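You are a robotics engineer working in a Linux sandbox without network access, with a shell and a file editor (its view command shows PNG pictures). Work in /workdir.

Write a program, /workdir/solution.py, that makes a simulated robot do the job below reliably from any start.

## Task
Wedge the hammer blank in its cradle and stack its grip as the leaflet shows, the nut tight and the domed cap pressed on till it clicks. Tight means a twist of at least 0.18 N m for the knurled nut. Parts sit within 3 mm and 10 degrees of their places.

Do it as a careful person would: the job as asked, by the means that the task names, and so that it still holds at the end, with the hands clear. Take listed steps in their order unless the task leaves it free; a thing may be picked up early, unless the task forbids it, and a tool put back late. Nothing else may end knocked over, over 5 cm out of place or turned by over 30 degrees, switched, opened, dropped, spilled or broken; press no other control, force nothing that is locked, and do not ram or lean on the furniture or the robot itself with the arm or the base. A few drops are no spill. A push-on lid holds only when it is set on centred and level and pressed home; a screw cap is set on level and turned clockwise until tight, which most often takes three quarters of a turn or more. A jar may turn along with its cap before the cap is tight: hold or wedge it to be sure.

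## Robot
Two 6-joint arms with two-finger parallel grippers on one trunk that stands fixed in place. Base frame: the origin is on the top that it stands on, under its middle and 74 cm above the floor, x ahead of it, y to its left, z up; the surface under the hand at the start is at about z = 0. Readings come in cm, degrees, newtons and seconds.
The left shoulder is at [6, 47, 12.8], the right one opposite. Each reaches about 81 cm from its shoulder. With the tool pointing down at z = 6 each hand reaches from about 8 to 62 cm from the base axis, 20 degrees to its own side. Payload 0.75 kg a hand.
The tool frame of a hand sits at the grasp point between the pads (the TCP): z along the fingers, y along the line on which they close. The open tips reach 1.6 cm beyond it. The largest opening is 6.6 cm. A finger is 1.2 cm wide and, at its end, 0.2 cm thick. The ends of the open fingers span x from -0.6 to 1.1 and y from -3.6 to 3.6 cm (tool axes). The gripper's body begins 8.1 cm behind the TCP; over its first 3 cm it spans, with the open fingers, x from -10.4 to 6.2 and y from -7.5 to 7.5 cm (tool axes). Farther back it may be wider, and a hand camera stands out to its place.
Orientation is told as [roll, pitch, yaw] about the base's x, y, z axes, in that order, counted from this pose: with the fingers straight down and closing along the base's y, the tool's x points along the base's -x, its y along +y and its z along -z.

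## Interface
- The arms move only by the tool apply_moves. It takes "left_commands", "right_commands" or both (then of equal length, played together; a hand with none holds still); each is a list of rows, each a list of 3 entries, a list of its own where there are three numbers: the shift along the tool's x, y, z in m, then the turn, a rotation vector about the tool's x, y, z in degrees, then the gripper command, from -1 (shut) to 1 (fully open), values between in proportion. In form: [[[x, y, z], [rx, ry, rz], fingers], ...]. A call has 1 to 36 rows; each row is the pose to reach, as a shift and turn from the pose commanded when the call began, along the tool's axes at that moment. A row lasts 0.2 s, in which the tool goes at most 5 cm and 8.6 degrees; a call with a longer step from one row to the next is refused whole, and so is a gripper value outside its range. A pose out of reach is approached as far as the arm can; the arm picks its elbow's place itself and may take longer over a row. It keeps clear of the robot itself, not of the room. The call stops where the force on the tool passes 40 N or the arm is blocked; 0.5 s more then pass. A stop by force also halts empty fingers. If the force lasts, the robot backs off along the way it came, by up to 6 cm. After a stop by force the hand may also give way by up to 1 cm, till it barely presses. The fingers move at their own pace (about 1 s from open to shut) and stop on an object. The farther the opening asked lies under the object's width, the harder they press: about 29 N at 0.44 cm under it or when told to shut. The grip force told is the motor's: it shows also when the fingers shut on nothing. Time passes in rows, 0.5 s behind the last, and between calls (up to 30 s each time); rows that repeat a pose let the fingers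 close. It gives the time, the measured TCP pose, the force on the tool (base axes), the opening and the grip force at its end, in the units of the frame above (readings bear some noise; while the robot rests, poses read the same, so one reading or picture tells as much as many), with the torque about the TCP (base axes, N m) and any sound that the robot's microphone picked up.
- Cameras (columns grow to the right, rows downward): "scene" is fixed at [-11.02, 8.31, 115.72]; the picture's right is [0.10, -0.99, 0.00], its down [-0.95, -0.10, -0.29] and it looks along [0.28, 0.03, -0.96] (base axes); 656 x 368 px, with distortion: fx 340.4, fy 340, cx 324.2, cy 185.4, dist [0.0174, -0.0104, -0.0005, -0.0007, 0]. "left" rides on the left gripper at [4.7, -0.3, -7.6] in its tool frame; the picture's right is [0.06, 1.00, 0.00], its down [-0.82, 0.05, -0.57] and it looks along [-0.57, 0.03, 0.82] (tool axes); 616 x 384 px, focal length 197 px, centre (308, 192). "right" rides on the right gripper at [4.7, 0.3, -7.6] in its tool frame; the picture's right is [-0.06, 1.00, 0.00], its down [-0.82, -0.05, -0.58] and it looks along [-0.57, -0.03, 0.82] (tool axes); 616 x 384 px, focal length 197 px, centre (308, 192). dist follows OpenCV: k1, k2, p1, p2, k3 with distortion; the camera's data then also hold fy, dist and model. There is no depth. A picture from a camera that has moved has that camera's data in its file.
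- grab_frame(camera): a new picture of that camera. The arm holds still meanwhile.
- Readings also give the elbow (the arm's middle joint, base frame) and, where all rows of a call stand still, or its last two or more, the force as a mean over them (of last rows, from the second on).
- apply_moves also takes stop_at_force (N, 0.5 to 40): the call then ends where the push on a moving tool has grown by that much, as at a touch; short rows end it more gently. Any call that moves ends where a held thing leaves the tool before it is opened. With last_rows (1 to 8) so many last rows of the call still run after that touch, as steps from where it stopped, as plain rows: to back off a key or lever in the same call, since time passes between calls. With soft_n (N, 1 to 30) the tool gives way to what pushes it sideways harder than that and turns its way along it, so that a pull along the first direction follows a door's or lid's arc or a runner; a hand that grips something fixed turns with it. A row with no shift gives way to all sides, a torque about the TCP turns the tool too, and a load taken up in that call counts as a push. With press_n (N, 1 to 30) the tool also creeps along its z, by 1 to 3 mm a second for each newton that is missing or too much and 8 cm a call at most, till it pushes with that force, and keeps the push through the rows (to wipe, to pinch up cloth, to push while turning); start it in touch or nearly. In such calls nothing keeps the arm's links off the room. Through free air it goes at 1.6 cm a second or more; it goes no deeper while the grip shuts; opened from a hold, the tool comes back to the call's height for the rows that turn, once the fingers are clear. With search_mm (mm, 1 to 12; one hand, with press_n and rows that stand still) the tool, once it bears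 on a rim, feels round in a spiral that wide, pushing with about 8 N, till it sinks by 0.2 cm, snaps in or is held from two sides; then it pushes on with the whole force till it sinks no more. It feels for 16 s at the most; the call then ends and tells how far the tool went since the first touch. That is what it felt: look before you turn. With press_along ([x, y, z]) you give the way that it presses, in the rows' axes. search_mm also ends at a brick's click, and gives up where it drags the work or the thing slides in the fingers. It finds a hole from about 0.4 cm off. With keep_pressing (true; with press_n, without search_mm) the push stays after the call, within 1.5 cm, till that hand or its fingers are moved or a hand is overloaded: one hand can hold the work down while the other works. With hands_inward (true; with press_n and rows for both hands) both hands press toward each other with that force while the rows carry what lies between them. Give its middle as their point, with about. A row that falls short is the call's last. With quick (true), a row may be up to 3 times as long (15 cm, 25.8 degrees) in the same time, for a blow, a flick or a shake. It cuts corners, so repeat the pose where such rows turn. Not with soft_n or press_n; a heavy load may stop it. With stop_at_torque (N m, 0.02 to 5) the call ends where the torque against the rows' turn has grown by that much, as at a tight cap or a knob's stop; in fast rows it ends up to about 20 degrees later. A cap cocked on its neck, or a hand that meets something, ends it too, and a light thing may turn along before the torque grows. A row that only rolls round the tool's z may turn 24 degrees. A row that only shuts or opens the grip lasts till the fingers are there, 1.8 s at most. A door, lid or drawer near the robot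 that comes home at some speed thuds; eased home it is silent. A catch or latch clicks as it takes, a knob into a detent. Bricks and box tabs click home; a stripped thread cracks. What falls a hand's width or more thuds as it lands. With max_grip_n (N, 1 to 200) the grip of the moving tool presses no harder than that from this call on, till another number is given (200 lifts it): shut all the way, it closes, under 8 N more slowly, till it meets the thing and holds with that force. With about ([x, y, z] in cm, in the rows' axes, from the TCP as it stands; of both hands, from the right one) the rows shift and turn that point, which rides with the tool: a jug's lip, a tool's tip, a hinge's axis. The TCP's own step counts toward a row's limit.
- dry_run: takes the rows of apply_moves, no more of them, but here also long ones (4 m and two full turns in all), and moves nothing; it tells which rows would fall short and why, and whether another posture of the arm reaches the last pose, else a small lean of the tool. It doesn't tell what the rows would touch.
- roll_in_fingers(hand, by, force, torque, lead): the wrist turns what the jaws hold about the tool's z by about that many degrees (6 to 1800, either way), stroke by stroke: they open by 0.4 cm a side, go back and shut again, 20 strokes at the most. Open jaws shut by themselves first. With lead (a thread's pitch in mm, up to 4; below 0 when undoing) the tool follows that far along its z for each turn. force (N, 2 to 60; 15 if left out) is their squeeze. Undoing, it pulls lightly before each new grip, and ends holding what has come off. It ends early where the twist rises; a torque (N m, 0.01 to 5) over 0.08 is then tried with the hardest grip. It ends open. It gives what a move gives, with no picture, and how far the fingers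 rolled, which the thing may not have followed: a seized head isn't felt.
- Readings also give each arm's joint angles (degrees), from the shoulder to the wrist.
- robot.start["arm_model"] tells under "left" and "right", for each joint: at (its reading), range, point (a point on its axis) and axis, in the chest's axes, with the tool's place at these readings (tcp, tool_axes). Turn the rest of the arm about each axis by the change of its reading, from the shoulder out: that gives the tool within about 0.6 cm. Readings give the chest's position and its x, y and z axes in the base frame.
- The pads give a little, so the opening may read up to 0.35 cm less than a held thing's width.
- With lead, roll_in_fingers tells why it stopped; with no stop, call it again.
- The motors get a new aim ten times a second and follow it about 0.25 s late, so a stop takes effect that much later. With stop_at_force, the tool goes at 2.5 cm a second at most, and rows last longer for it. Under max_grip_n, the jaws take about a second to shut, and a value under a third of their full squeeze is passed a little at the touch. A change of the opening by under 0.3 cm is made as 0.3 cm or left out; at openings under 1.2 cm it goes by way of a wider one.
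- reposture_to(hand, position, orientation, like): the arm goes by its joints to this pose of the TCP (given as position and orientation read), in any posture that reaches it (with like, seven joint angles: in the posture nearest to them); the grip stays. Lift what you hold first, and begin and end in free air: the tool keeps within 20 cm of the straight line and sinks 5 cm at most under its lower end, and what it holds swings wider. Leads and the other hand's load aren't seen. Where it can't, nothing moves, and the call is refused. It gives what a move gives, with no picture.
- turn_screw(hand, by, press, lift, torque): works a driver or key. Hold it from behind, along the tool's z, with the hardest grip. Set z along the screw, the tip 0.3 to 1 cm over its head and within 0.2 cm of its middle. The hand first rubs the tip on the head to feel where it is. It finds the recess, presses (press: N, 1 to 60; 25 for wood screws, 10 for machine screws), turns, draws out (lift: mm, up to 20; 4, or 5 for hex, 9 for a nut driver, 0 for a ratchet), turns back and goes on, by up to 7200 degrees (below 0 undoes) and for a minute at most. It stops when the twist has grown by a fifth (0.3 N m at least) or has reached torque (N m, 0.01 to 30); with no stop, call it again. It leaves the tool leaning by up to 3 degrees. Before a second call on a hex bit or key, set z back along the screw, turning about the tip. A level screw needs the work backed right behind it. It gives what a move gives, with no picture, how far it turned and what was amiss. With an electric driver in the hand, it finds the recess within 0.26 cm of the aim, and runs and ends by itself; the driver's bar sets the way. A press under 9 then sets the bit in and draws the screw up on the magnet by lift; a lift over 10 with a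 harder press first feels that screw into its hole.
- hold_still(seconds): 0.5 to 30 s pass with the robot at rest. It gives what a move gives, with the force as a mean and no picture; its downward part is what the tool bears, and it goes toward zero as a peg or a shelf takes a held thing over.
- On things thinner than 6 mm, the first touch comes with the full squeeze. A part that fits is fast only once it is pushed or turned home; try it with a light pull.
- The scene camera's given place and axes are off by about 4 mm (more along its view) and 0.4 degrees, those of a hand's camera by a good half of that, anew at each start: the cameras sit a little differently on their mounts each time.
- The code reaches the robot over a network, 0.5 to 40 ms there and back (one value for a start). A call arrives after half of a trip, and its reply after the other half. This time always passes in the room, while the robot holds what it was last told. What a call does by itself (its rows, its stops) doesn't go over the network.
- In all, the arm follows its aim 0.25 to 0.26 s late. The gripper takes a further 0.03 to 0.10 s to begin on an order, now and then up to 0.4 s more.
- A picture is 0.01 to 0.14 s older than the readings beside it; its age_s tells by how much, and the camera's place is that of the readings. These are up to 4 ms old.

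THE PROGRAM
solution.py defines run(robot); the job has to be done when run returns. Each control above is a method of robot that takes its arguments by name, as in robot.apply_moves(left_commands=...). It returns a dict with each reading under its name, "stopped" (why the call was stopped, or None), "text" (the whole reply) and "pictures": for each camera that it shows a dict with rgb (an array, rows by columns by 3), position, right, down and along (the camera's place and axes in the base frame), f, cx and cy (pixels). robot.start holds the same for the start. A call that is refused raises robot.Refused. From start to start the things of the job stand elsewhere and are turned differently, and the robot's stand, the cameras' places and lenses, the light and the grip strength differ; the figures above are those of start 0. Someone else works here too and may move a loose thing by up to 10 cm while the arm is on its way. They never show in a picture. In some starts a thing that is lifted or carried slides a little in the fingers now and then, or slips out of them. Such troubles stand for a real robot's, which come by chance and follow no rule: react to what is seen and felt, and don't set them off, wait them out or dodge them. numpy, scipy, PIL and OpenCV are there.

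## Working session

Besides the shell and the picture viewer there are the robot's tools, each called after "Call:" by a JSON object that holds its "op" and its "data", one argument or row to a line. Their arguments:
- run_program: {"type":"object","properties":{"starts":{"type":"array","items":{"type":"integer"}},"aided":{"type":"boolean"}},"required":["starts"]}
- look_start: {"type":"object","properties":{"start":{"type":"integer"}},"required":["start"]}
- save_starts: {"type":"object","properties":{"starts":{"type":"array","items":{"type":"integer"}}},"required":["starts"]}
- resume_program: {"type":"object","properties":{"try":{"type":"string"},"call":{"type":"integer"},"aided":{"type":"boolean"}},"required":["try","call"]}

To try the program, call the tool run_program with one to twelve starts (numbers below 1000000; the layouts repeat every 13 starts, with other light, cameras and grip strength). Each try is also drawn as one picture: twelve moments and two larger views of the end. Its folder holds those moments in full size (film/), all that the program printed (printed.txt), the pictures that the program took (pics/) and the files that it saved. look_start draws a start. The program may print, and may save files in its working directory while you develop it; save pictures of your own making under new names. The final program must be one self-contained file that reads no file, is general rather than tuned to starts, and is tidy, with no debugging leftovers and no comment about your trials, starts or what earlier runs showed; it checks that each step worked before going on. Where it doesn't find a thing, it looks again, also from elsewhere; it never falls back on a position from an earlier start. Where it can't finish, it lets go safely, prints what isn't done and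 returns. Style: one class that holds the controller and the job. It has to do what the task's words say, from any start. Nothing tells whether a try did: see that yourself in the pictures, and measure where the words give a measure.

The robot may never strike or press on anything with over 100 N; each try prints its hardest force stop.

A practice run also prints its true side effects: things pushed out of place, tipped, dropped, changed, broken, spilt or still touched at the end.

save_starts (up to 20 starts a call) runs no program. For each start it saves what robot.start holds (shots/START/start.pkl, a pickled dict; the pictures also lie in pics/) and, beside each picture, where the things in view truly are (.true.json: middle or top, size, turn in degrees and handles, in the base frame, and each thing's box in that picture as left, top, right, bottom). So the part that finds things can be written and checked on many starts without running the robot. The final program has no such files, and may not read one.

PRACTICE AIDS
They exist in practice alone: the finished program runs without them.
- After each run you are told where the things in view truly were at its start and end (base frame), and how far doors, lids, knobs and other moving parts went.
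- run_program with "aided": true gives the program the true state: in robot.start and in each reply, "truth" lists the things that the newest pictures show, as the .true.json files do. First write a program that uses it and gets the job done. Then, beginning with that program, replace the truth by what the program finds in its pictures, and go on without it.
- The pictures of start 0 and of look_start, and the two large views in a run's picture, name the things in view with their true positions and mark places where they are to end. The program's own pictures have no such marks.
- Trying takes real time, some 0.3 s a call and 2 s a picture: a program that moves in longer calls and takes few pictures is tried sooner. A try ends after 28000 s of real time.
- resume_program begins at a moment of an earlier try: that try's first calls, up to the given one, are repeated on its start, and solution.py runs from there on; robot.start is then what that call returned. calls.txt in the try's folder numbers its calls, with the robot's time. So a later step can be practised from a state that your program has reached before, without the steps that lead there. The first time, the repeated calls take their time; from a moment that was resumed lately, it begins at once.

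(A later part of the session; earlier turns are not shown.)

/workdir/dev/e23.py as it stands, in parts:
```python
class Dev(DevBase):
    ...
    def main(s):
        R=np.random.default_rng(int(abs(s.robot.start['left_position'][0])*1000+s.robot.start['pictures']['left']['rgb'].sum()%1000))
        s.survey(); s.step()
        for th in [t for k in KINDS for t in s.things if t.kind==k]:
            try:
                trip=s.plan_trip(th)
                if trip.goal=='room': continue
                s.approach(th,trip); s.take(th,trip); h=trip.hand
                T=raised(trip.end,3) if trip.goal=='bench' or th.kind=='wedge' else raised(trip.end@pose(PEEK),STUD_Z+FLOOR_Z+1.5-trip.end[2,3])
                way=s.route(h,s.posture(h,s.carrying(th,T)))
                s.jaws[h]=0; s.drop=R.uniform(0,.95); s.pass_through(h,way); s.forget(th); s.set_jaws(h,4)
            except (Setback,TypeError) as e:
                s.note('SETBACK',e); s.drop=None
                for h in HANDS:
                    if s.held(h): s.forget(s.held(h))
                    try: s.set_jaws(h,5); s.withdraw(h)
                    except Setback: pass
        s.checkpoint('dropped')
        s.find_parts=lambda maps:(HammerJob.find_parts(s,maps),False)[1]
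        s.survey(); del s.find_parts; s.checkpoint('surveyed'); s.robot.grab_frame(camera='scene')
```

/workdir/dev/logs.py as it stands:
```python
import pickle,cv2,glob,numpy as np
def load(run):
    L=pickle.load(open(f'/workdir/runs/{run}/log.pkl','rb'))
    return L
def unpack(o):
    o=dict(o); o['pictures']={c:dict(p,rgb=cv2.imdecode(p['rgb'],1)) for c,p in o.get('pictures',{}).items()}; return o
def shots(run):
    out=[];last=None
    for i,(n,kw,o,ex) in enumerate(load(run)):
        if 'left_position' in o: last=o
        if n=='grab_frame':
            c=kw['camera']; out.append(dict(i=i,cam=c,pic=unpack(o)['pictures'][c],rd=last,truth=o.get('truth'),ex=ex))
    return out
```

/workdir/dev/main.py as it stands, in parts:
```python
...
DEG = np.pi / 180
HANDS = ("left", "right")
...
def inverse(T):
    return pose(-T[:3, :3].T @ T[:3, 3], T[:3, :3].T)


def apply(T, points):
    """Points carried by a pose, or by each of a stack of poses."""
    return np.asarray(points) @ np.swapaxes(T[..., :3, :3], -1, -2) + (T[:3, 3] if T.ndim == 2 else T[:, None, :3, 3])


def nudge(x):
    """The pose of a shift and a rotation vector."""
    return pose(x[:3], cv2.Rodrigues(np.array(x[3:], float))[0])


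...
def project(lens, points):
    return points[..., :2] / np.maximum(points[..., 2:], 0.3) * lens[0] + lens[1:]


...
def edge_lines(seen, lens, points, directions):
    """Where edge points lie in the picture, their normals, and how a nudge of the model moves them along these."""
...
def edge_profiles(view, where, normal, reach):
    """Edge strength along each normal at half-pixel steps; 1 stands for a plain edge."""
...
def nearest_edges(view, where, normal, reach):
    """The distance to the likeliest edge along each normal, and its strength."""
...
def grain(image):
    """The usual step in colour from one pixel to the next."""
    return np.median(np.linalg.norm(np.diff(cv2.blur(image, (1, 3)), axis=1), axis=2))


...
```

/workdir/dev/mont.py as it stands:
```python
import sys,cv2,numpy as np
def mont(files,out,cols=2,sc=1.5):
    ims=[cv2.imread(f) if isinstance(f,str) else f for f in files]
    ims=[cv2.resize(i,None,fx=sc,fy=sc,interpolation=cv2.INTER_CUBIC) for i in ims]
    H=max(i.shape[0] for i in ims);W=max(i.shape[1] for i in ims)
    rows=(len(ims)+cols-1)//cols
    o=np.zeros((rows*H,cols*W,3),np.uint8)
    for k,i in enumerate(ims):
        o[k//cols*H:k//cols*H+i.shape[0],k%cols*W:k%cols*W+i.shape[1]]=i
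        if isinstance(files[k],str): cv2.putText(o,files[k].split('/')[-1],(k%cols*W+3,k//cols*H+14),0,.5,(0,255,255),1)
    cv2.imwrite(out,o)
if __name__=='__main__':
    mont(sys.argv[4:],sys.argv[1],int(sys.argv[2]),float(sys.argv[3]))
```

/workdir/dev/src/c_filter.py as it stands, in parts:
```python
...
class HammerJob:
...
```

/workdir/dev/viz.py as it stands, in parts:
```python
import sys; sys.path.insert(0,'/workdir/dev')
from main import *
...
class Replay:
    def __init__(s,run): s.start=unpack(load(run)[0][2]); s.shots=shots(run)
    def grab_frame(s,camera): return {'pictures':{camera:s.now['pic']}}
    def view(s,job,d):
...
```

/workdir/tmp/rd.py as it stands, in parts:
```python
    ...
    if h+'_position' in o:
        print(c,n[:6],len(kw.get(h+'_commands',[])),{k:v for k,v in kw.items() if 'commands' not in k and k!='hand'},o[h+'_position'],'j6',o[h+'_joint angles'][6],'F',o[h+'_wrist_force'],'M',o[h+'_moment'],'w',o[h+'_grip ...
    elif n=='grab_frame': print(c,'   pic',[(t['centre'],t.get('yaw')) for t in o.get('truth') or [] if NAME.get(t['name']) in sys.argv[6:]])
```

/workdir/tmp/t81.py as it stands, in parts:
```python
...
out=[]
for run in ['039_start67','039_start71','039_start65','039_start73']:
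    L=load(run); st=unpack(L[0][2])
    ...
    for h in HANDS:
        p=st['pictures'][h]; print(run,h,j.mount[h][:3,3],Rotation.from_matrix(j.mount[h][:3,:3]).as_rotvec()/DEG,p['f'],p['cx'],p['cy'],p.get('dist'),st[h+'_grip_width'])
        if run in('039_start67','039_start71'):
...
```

View /workdir/tmp/a.png

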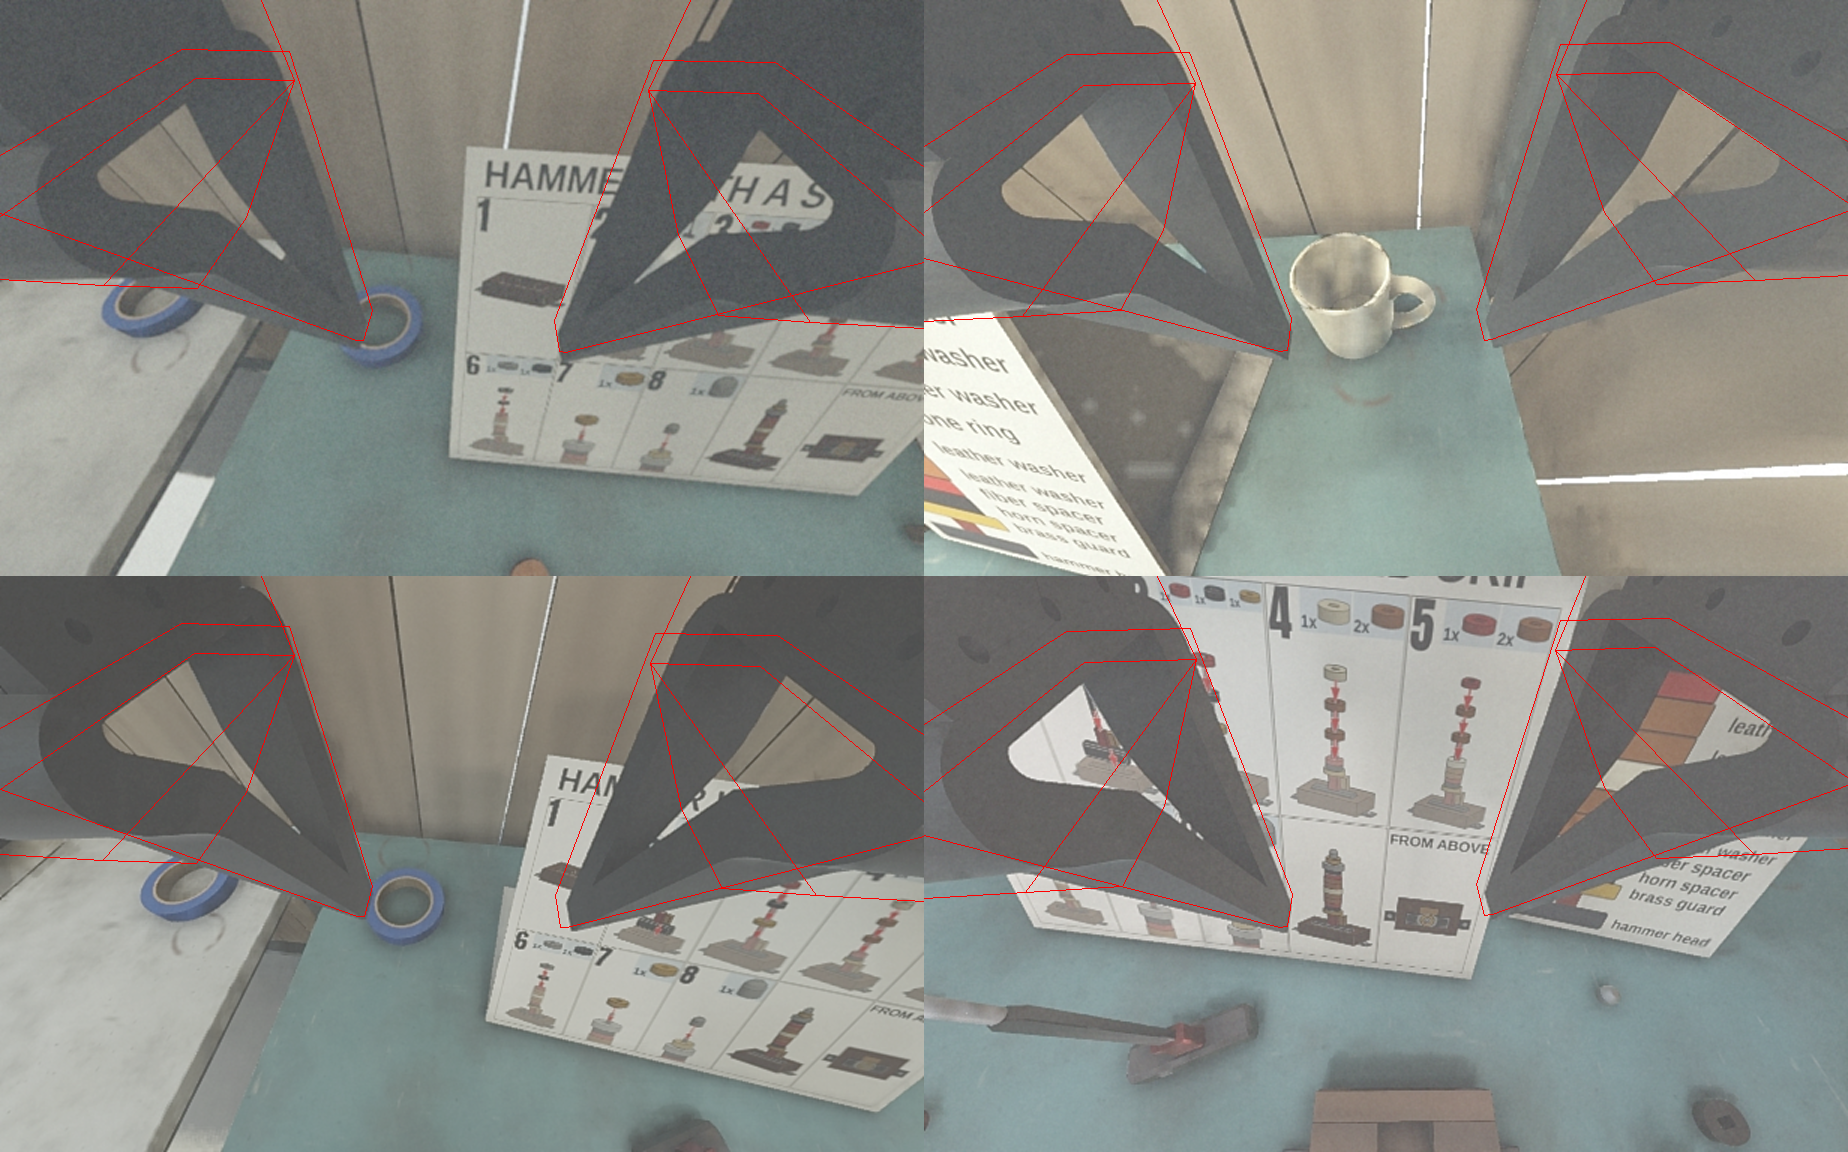

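```bash
cd /workdir; cat > tmp/t82.py <<'E'
import sys;sys.path.insert(0,'/workdir/dev')
from viz import *
import pickle,glob,os
D=[]
for run in sorted(os.path.basename(r) for r in glob.glob('runs/0[23]*') if os.path.exists(r+'/log.pkl') and os.path.getsize(r+'/log.pkl')>3e6):
    L=load(run)
    if L[0][2].get('time',0)>1: continue
    st=unpack(L[0][2])
    class R: start=st
    j=HammerJob(R); rd=L[0][2]; V={h:[] for h in HANDS}
    for i,(n,kw,o,ex) in enumerate(L):
        if 'left_position' in o: rd=o
        if n=='grab_frame' and kw['camera'] in HANDS:
            h=kw['camera']
            if rd[h+'_grip_force']<2: V[h].append((rd[h+'_grip_width'],o['pictures'][h]['rgb'],i))
    for h in HANDS:
        w=[v for v in V[h] if v[0]>6.5][:5]; r=[v for v in V[h] if v[0]<=6.5]; r=sorted(r,key=lambda v:v[0]); r=r[::max(1,len(r)//7)]
        D.append(dict(run=run,hand=h,mount=j.mount[h],views=w+r,f=st['pictures'][h]['f']))
    print(run,[len(d['views']) for d in D[-2:]],D[-1]['f'],end='; ')
pickle.dump(D,open('tmp/fing.pkl','wb'))
d=[d for d in D if d['run']=='039_start73' and d['hand']=='left'][0]
im=cv2.imdecode(d['views'][2][1],1)
im=cv2.resize((255*(im[:,:,::-1]/255.)**.6).astype(np.uint8),None,fx=3,fy=3,interpolation=cv2.INTER_CUBIC)
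for x in range(0,616,20): cv2.putText(im,str(x),(x*3,12),0,.4,(0,255,0),1); cv2.line(im,(x*3+1,0),(x*3+1,1152),(0,160,0) if x%100==0 else (90,110,90),1)
for y in range(0,384,20): cv2.putText(im,str(y),(0,y*3),0,.4,(0,255,0),1); cv2.line(im,(0,y*3+1),(1848,y*3+1),(0,160,0) if y%100==0 else (90,110,90),1)
cv2.imwrite('tmp/a.png',im)
E
python tmp/t82.py; ls -la tmp/fing.pkl
```

```text
023_start14 [5, 5] 196.9; 023_start15 [5, 5] 196.9; 023_start16 [5, 5] 196.9; 023_start18 [5, 5] 196.9; 023_start20 [5, 5] 196.9; 023_start21 [5, 5] 196.9; 023_start23 [5, 5] 196.9; 023_start24 [5, 5] 196.9; 023_start25 [5, 5] 196.9; 024_start26 [5, 5] 196.9; 024_start27 [5, 5] 196.9; 024_start28 [5, 5] 196.9; 024_start29 [5, 5] 196.9; 024_start30 [5, 5] 196.9; 024_start31 [5, 5] 196.9; 024_start33 [5, 5] 196.9; 024_start34 [5, 5] 196.9; 024_start35 [5, 5] 196.9; 024_start37 [5, 5] 196.9; 024_start38 [5, 5] 196.9; 025_start27 [13, 13] 196.9; 027_start45 [17, 8] 196.9; 027_start49 [8, 15] 196.9; 028_start39 [13, 14] 196.9; 028_start41 [8, 5] 196.9; 028_start42 [12, 13] 196.9; 028_start43 [13, 13] 196.9; 028_start46 [12, 13] 196.9; 028_start47 [8, 10] 196.9; 028_start48 [13, 14] 196.9; 028_start50 [11, 7] 196.9; 028_start51 [8, 10] 196.9; 028_start58 [14, 12] 196.9; 028_start62 [14, 14] 196.9; 029_start42 [0, 0] 196.9; 029_start48 [0, 0] 196.9; 030_start41 [12, 14] 196.9; 030_start47 [8, 9] 196.9; 031_start47 [0, 0] 196.9; 039_start65 [15, 17] 196.9; 039_start66 [18, 14] 196.9; 039_start67 [14, 12] 196.9; 039_start68 [17, 14] 196.9; 039_start69 [13, 13] 196.9; 039_start71 [14, 12] 196.9; 039_start73 [14, 17] 196.9; 039_start75 [13, 13] 196.9; -rw-r--r-- 1 agent agent 244914046 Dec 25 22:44 tmp/fing.pkl
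```

View /workdir/tmp/a.png

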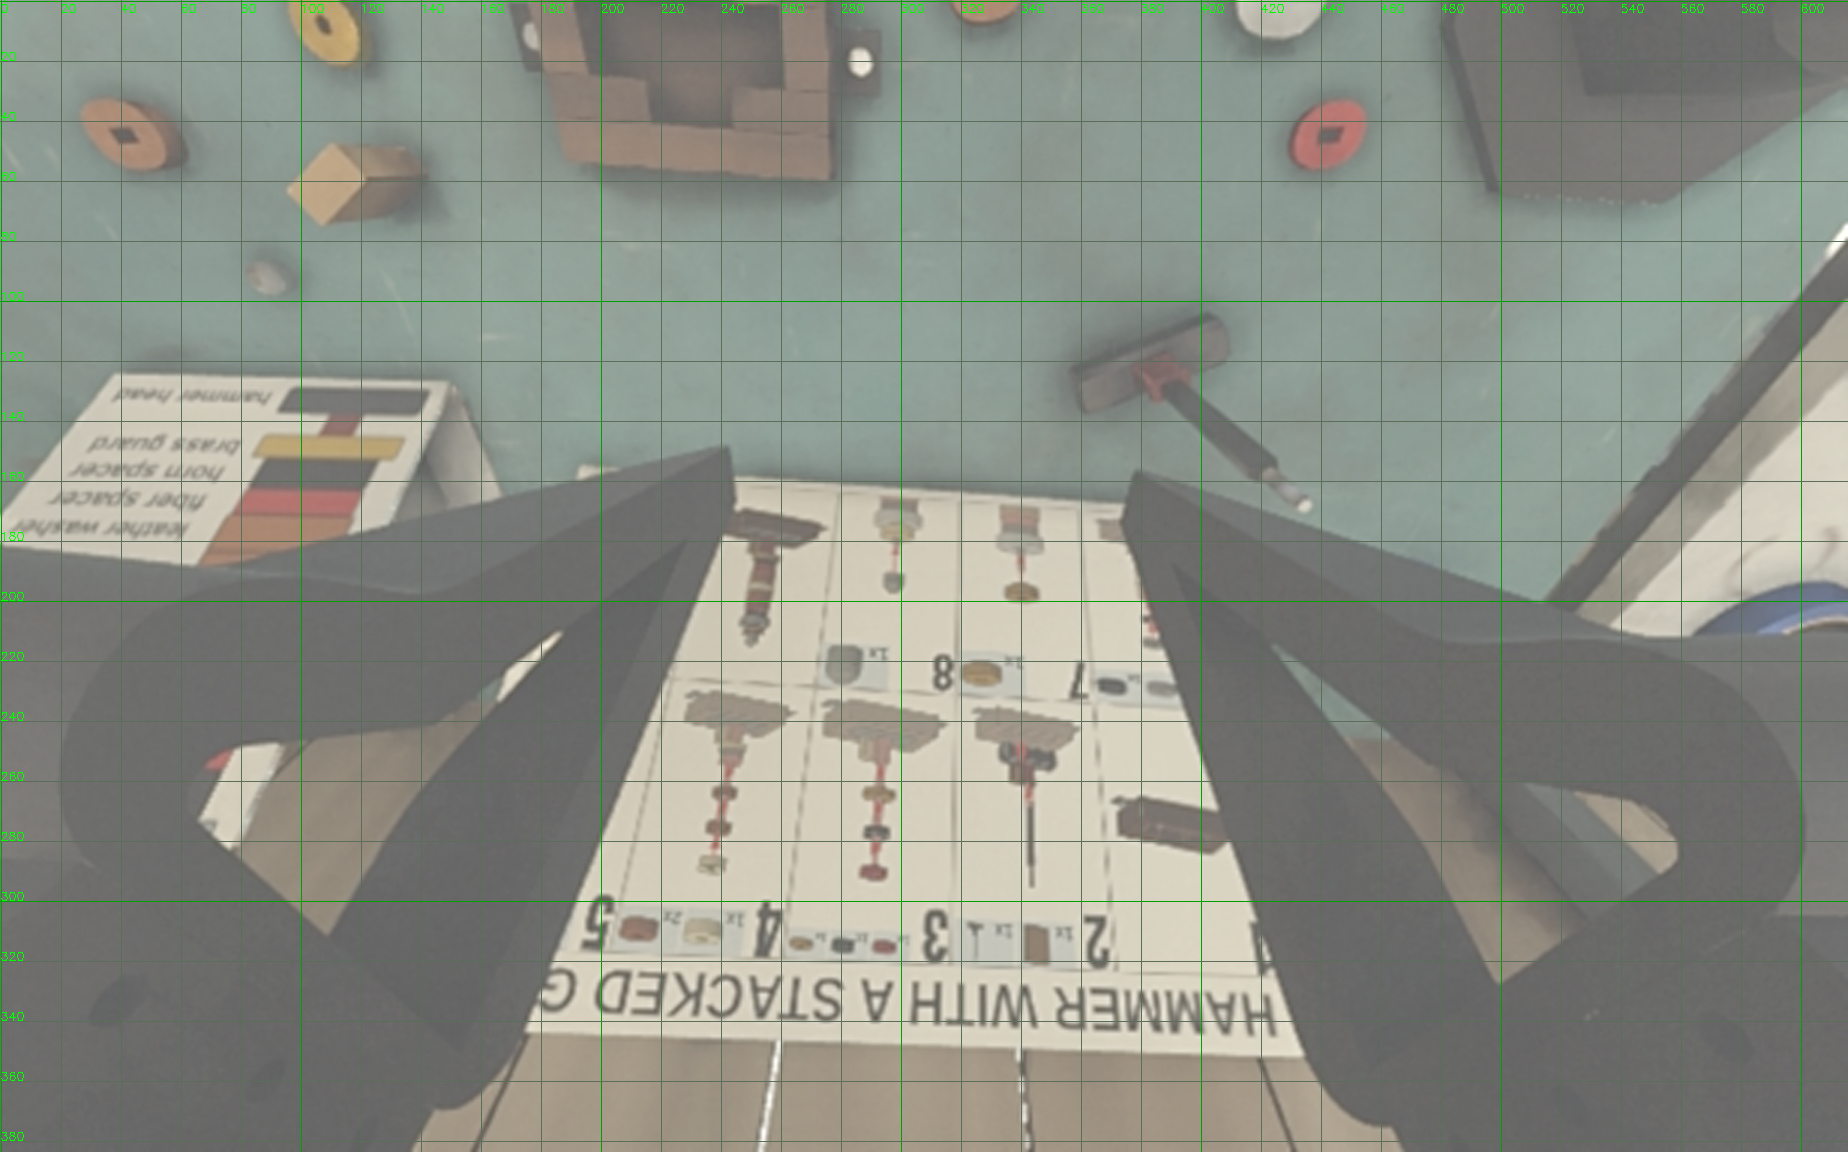

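```bash
cd /workdir; cat > tmp/t83.py <<'E'
import sys;sys.path.insert(0,'/workdir/dev')
from viz import *
import pickle
from scipy.optimize import least_squares
from scipy.sparse import lil_matrix
D=[d for d in pickle.load(open('tmp/fing.pkl','rb')) if len(d['views'])>=10 and d['run'][:3] in('028','039','027')]
lens=np.array([196.9,307.5,191.5])
d0=[d for d in D if d['run']=='039_start73' and d['hand']=='left'][0]
def back(u,axis,val):
    M=d0['mount']; r=M[:3,:3]@np.r_[(np.array(u)-lens[1:])/lens[0],1]; t=(val-M[axis,3])/r[axis]; p=M[:3,3]+t*r; p[1]=-p[1]-3.3; return p
S=np.array([[back((242,172),1,-3.3),back((175,340),1,-3.3)],[back((243,151),1,-3.3),back((245,167),1,-3.3)],[back((238,150),2,1.5),back((100,182),2,-3.8)],[back((70,277),2,-5.0),back((106,308),2,-5.0)]])
print(S)
def mkview(png):
    image=cv2.GaussianBlur(cv2.imdecode(png,1).astype(np.float32),(0,0),.6)
    return SimpleNamespace(image=image,grain=grain(image),black=float(np.percentile(image[::4,::4],1)),lens=lens)
N=[30,5,24,8]; seg=np.repeat(np.arange(4),N); sh=np.concatenate([(np.arange(n)+.5)/n for n in N])
seg=np.r_[seg,seg]; sg=np.repeat([1,-1],len(sh)); sh=np.r_[sh,sh]
def pts(S,w,seg=seg,sh=sh,sg=sg):
    P=S[seg,0]+(S[seg,1]-S[seg,0])*sh[:,None]; Dn=S[seg,1]-S[seg,0]
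    P=P.copy(); P[:,1]=(P[:,1]+w/2)*sg; Dn=Dn.copy(); Dn[:,1]*=sg; return P,Dn
X=np.zeros((len(D),6)); rng=np.random.default_rng(0)
PR=np.r_[np.full(3,.17),np.full(3,.25*DEG)]
def coarse(k):
    d=D[k]; prof=[]
    best=X[k].copy()
    Vs=[(w,mkview(p)) for w,p,_ in d['views'] if w>6.5][:4]
    seen=inverse(d['mount']@nudge(best)); P,Dn=pts(S,6.6); wh,nr,sl=edge_lines(seen,lens,P,Dn)
    mer=np.mean([np.tanh(edge_profiles(v,wh,nr,30)[1]/4) for w,v in Vs],0); steps=np.arange(-30,30.01,.5)
    J=np.array([((project(lens,apply(inverse(d['mount']@nudge(best+e)),P))-wh)*nr).sum(1)/1e-4 for e in np.eye(6)*1e-4]).T
    b=np.zeros(6)
    for sc in (1.3,.6,.3,.15,.07):
        dr=b+np.r_[np.zeros((1,6)),sc*rng.standard_normal((2000,6))]
        col=np.clip(np.round(((dr*PR)@J.T+30)*2).astype(int),0,len(steps)-1)
        b=dr[(mer[np.arange(len(P)),col].mean(1)-.003*(dr**2).sum(1)).argmax()]
    X[k]=best+b*PR
for it,(reach,wmin) in enumerate(((5,6.5),(6,4),(5,2.5),(4,1),(3,1),(2,1))):
    if it<3:
        for k in range(len(D)): coarse(k)
    obs=[]
    for k,d in enumerate(D):
        seen=inverse(d['mount']@nudge(X[k])); O=[]
        for w,p,_ in d['views']:
            if w<wmin: continue
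            v=mkview(p); P,Dn=pts(S,w); wh,nr,_=edge_lines(seen,lens,P,Dn); gap,st=nearest_edges(v,wh,nr,reach)
            ok=(st>1.5)&(wh>5).all(1)&(wh<[610,378]).all(1)
            O.append((np.full(ok.sum(),w),seg[ok],sh[ok],sg[ok],(wh+nr*gap[:,None])[ok]))
        obs.append([np.concatenate(x) for x in zip(*O)])
    S0=S.copy()
    def one(k,S,x):
        w,a,b,c,u=obs[k]; P,Dn=pts(S,w,a,b,c); seen=inverse(D[k]['mount']@nudge(x)); wh,nr,_=edge_lines(seen,lens,P,Dn)
        return ((u-wh)*nr).sum(1)
    for gn in range(4):
        n=24+6*len(D); H=np.zeros((n,n)); g=np.zeros(n); R=[]
        for k in range(len(D)):
            r=one(k,S,X[k]); J=np.array([(one(k,S+e[:24].reshape(4,2,3),X[k]+e[24:])-r)/1e-5 for e in np.eye(30)*1e-5]).T
            wt=1/(1+(r/(.3*reach))**2)/.5**2*100/len(r); idx=np.r_[:24,24+6*k:30+6*k]
            H[np.ix_(idx,idx)]+=J.T@(J*wt[:,None]); g[idx]+=J.T@(wt*r); R.append(r)
            o=slice(24+6*k,30+6*k); H[o,o]+=np.diag(1/PR**2); g[o]+=X[k]/PR**2
        H[:24,:24]+=np.eye(24)/.3**2; g[:24]+=(S-S0).ravel()/.3**2
        dx=-np.linalg.solve(H,g); S=S+dx[:24].reshape(4,2,3); X+=dx[24:].reshape(-1,6)
    r=np.concatenate(R); a=np.concatenate([o[1] for o in obs]); w=np.concatenate([o[0] for o in obs])
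    print(it,len(r),'mad',[round(float(np.median(abs(r[a==s]))),2) for s in range(4)],'by w',[round(float(np.median(abs(r[(w>lo)&(w<=hi)]))),2) for lo,hi in((1,2.5),(2.5,4),(4,6),(6,7)) if ((w>lo)&(w<=hi)).any()]); print(S.reshape(4,6))
print('std',X[:,:3].std(0),X[:,3:].std(0)/DEG,'mean',X.mean(0))
for k,d in enumerate(D): print(d['run'],d['hand'],X[k,:3],X[k,3:]/DEG,'tool axes',d['mount'][:3,:3]@X[k,:3],'%.2f'%np.median(abs(R[k])))
pickle.dump((S,X,[(d['run'],d['hand']) for d in D]),open('tmp/fingfit.pkl','wb'))
E
time python tmp/t83.py
```

```text
[[[-0.41  0.    1.05]
  [-1.46  0.   -5.72]]

 [[ 0.46  0.    1.65]
  [-0.43  0.    1.62]]

 [[ 0.57  0.19  1.5 ]
  [ 1.97  1.63 -3.8 ]]

 [[ 0.04  2.33 -5.  ]
  [-1.49  2.29 -5.  ]]]
0 21616 mad [0.14, 0.27, 0.1, 0.2] by w [0.13]
[[-0.03 -0.12  0.91 -2.15  0.42 -5.45]
 [ 0.45 -0.18  1.08 -0.44 -0.15  1.15]
 [ 0.73  0.48  1.64  1.86  2.39 -3.54]
 [-0.06  1.3  -5.33 -1.58  1.41 -5.27]]
1 44212 mad [0.12, 0.48, 0.1, 0.19] by w [0.13, 0.11, 0.13]
[[-0.31  0.03  1.02 -2.59  0.67 -5.26]
 [ 0.21 -0.06  1.58 -0.41  0.05  1.18]
 [ 0.81  0.28  1.58  1.86  2.41 -3.53]
 [-0.06  0.73 -5.6  -1.57  0.72 -5.6 ]]
2 52475 mad [0.11, 0.41, 0.1, 0.15] by w [0.14, 0.11, 0.12]
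[[-0.32  0.04  1.03 -2.61  0.68 -5.25]
 [ 0.14 -0.02  1.66 -0.37  0.03  1.14]
 [ 0.82  0.26  1.57  1.85  2.42 -3.53]
 [-0.06  0.75 -5.59 -1.57  0.72 -5.6 ]]
3 58371 mad [0.11, 0.36, 0.1, 0.15] by w [0.17, 0.13, 0.1, 0.12]
[[-0.33  0.04  1.03 -2.62  0.68 -5.25]
 [ 0.13 -0.02  1.67 -0.38  0.03  1.14]
 [ 0.83  0.23  1.56  1.85  2.43 -3.53]
 [-0.06  0.75 -5.59 -1.57  0.73 -5.6 ]]
4 58222 mad [0.11, 0.36, 0.1, 0.15] by w [0.16, 0.12, 0.11, 0.12]
[[-0.33  0.04  1.03 -2.62  0.68 -5.25]
 [ 0.12 -0.02  1.68 -0.37  0.03  1.13]
 [ 0.83  0.22  1.56  1.85  2.43 -3.53]
 [-0.06  0.75 -5.59 -1.57  0.73 -5.6 ]]
5 57963 mad [0.11, 0.34, 0.1, 0.15] by w [0.16, 0.12, 0.1, 0.12]
[[-0.33  0.04  1.03 -2.62  0.68 -5.25]
 [ 0.1  -0.02  1.7  -0.36  0.03  1.13]
 [ 0.83  0.23  1.56  1.85  2.43 -3.53]
 [-0.06  0.75 -5.59 -1.57  0.73 -5.6 ]]
std [0.14 0.15 0.26] [0.12 0.16 0.13] mean [-0.01 -0.   -0.   -0.   -0.   -0.  ]
027_start45 left [ 0.11 -0.13  0.5 ] [ 0.3   0.09 -0.13] tool axes [-0.17  0.12  0.48] 0.19
027_start49 right [ 0.11  0.2  -0.18] [-0.1   0.07 -0.12] tool axes [-0.07  0.11 -0.26] 0.21
028_start39 left [-0.11  0.02 -0.34] [-0.16 -0.12 -0.2 ] tool axes [ 0.17 -0.12 -0.3 ] 0.11
028_start39 right [-0.07  0.06  0.05] [-0.1  -0.02 -0.12] tool axes [-0.07 -0.08  0.01] 0.12
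028_start42 left [ 0.06  0.22 -0.14] [-0.19  0.05  0.01] tool axes [-0.1   0.07 -0.24] 0.15
028_start42 right [ 0.08  0.1  -0.  ] [0.01 0.1  0.17] tool axes [-0.08  0.07 -0.06] 0.10
028_start43 left [ 0.24  0.05 -0.16] [-0.04  0.45 -0.13] tool axes [ 0.06  0.24 -0.16] 0.12
028_start43 right [-0.23 -0.07  0.18] [ 0.01 -0.09 -0.06] tool axes [-0.03 -0.23  0.19] 0.15
028_start46 left [ 0.02 -0.01 -0.27] [-0.1   0.05 -0.12] tool axes [ 0.17  0.01 -0.21] 0.10
028_start46 right [-0.19  0.09  0.02] [-0.16 -0.14  0.06] tool axes [-0.07 -0.2  -0.04] 0.11
028_start47 right [-0.1   0.11 -0.63] [ 0.08 -0.05 -0.2 ] tool axes [ 0.28 -0.09 -0.58] 0.15
028_start48 left [-0.23  0.1  -0.21] [ 0.08  0.07 -0.04] tool axes [ 0.03 -0.23 -0.23] 0.09
028_start48 right [ 0.23  0.21 -0.48] [ 0.03 -0.37  0.25] tool axes [ 0.09  0.23 -0.52] 0.10
028_start50 left [-0.22 -0.12 -0.08] [ 0.21  0.14 -0.04] tool axes [ 0.13 -0.23  0.  ] 0.11
028_start51 right [-0.07  0.13  0.13] [-0.1  -0.14 -0.07] tool axes [-0.18 -0.08  0.03] 0.20
028_start58 left [ 0.13 -0.41  0.08] [-0.    0.14  0.24] tool axes [0.3  0.11 0.3 ] 0.12
028_start58 right [-0.09  0.06  0.3 ] [ 0.03 -0.08 -0.04] tool axes [-0.22 -0.1   0.21] 0.13
028_start62 left [-0.31 -0.12 -0.27] [ 0.06 -0.06  0.01] tool axes [ 0.24 -0.32 -0.15] 0.11
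028_start62 right [-0.07 -0.07  0.24] [0.14 0.03 0.24] tool axes [-0.08 -0.07  0.24] 0.16
039_start65 left [ 0.15 -0.19  0.26] [-0.08  0.27 -0.11] tool axes [0.02 0.15 0.32] 0.11
039_start65 right [-0.03  0.4  -0.4 ] [-0.08 -0.09  0.06] tool axes [-0.1  -0.04 -0.56] 0.08
039_start66 left [-0.02 -0.08  0.16] [0.21 0.1  0.01] tool axes [-0.03 -0.02  0.17] 0.12
039_start66 right [-0.04  0.08  0.51] [ 0.12 -0.13 -0.01] tool axes [-0.35 -0.06  0.38] 0.10
039_start67 left [-0.04  0.07  0.14] [-0.04  0.1  -0.08] tool axes [-0.14 -0.03  0.07] 0.11
039_start67 right [0.14 0.04 0.22] [0.09 0.01 0.21] tool axes [-0.16  0.13  0.15] 0.09
039_start68 left [ 0.01 -0.18  0.07] [-0.11  0.08  0.05] tool axes [0.1  0.01 0.16] 0.09
039_start68 right [-0.18  0.04 -0.23] [-0.03 -0.13 -0.06] tool axes [ 0.11 -0.18 -0.21] 0.12
039_start69 left [-0.   -0.05  0.19] [ 0.06  0.04 -0.11] tool axes [-0.06  0.    0.18] 0.12
039_start69 right [ 0.08 -0.08 -0.17] [-0.07 -0.21 -0.03] tool axes [ 0.16  0.09 -0.09] 0.11
039_start71 left [ 0.16 -0.14  0.26] [0.04 0.2  0.12] tool axes [-0.02  0.16  0.29] 0.09
039_start71 right [ 0.17 -0.1   0.17] [-0.16 -0.31 -0.03] tool axes [-0.03  0.17  0.2 ] 0.10
039_start73 left [-0.12 -0.2   0.14] [ 0.12  0.1  -0.03] tool axes [ 0.08 -0.13  0.23] 0.11
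039_start73 right [0.21 0.11 0.24] [-0.18 -0.05 -0.08] tool axes [-0.24  0.2   0.13] 0.11
039_start75 left [-0.14 -0.23 -0.27] [-0.09  0.03 -0.07] tool axes [ 0.34 -0.16 -0.09] 0.10
039_start75 right [ 0.03  0.08 -0.03] [ 0.04 -0.15 -0.33] tool axes [-0.05  0.03 -0.07] 0.13
real	0m45.063s
user	1m0.243s
sys	0m0.135s
```

```bash
cd /workdir; cat > tmp/t84.py <<'E'
import sys;sys.path.insert(0,'/workdir/dev')
from viz import *
import pickle
S,X,ids=pickle.load(open('tmp/fingfit.pkl','rb')); D={(d['run'],d['hand']):d for d in pickle.load(open('tmp/fing.pkl','rb')) if (d['run'],d['hand']) in ids}
lens=np.array([196.9,307.5,191.5]); out=[]
for key,vi in ((('039_start73','left'),2),(('039_start67','right'),-1),(('039_start71','right'),-2),(('039_start71','left'),6)):
    d=D[key]; x=X[ids.index(key)]; w,p,_=d['views'][vi]; sc=6
    im=cv2.resize((255*(cv2.imdecode(p,1)[:,:,::-1]/255.)**.6).astype(np.uint8),None,fx=sc,fy=sc,interpolation=cv2.INTER_CUBIC); seen=inverse(d['mount']@nudge(x))
    for s in (1,-1):
        for xx in np.arange(-.6,1.21,.2):
            u=(project(lens,apply(seen,np.array([xx,s*w/2,1.6])))+.5)*sc-.5; cv2.circle(im,tuple(np.round(u).astype(int)),3 if abs(xx)<.01 else 2,(0,255,0) if abs(xx)<.01 else (0,0,255),-1)
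        for a,b in S:
            for t in np.linspace(0,1,25):
                q=a+(b-a)*t; q[1]=s*(q[1]+w/2); u=(project(lens,apply(seen,q))+.5)*sc-.5; cv2.circle(im,tuple(np.round(u).astype(int)),1,(0,255,255),-1)
    out.append(im[135*sc:215*sc,230*sc:386*sc].copy())
mont(out,'tmp/a.png',2,1)
E
python tmp/t84.py
```

```text
(no output)
```

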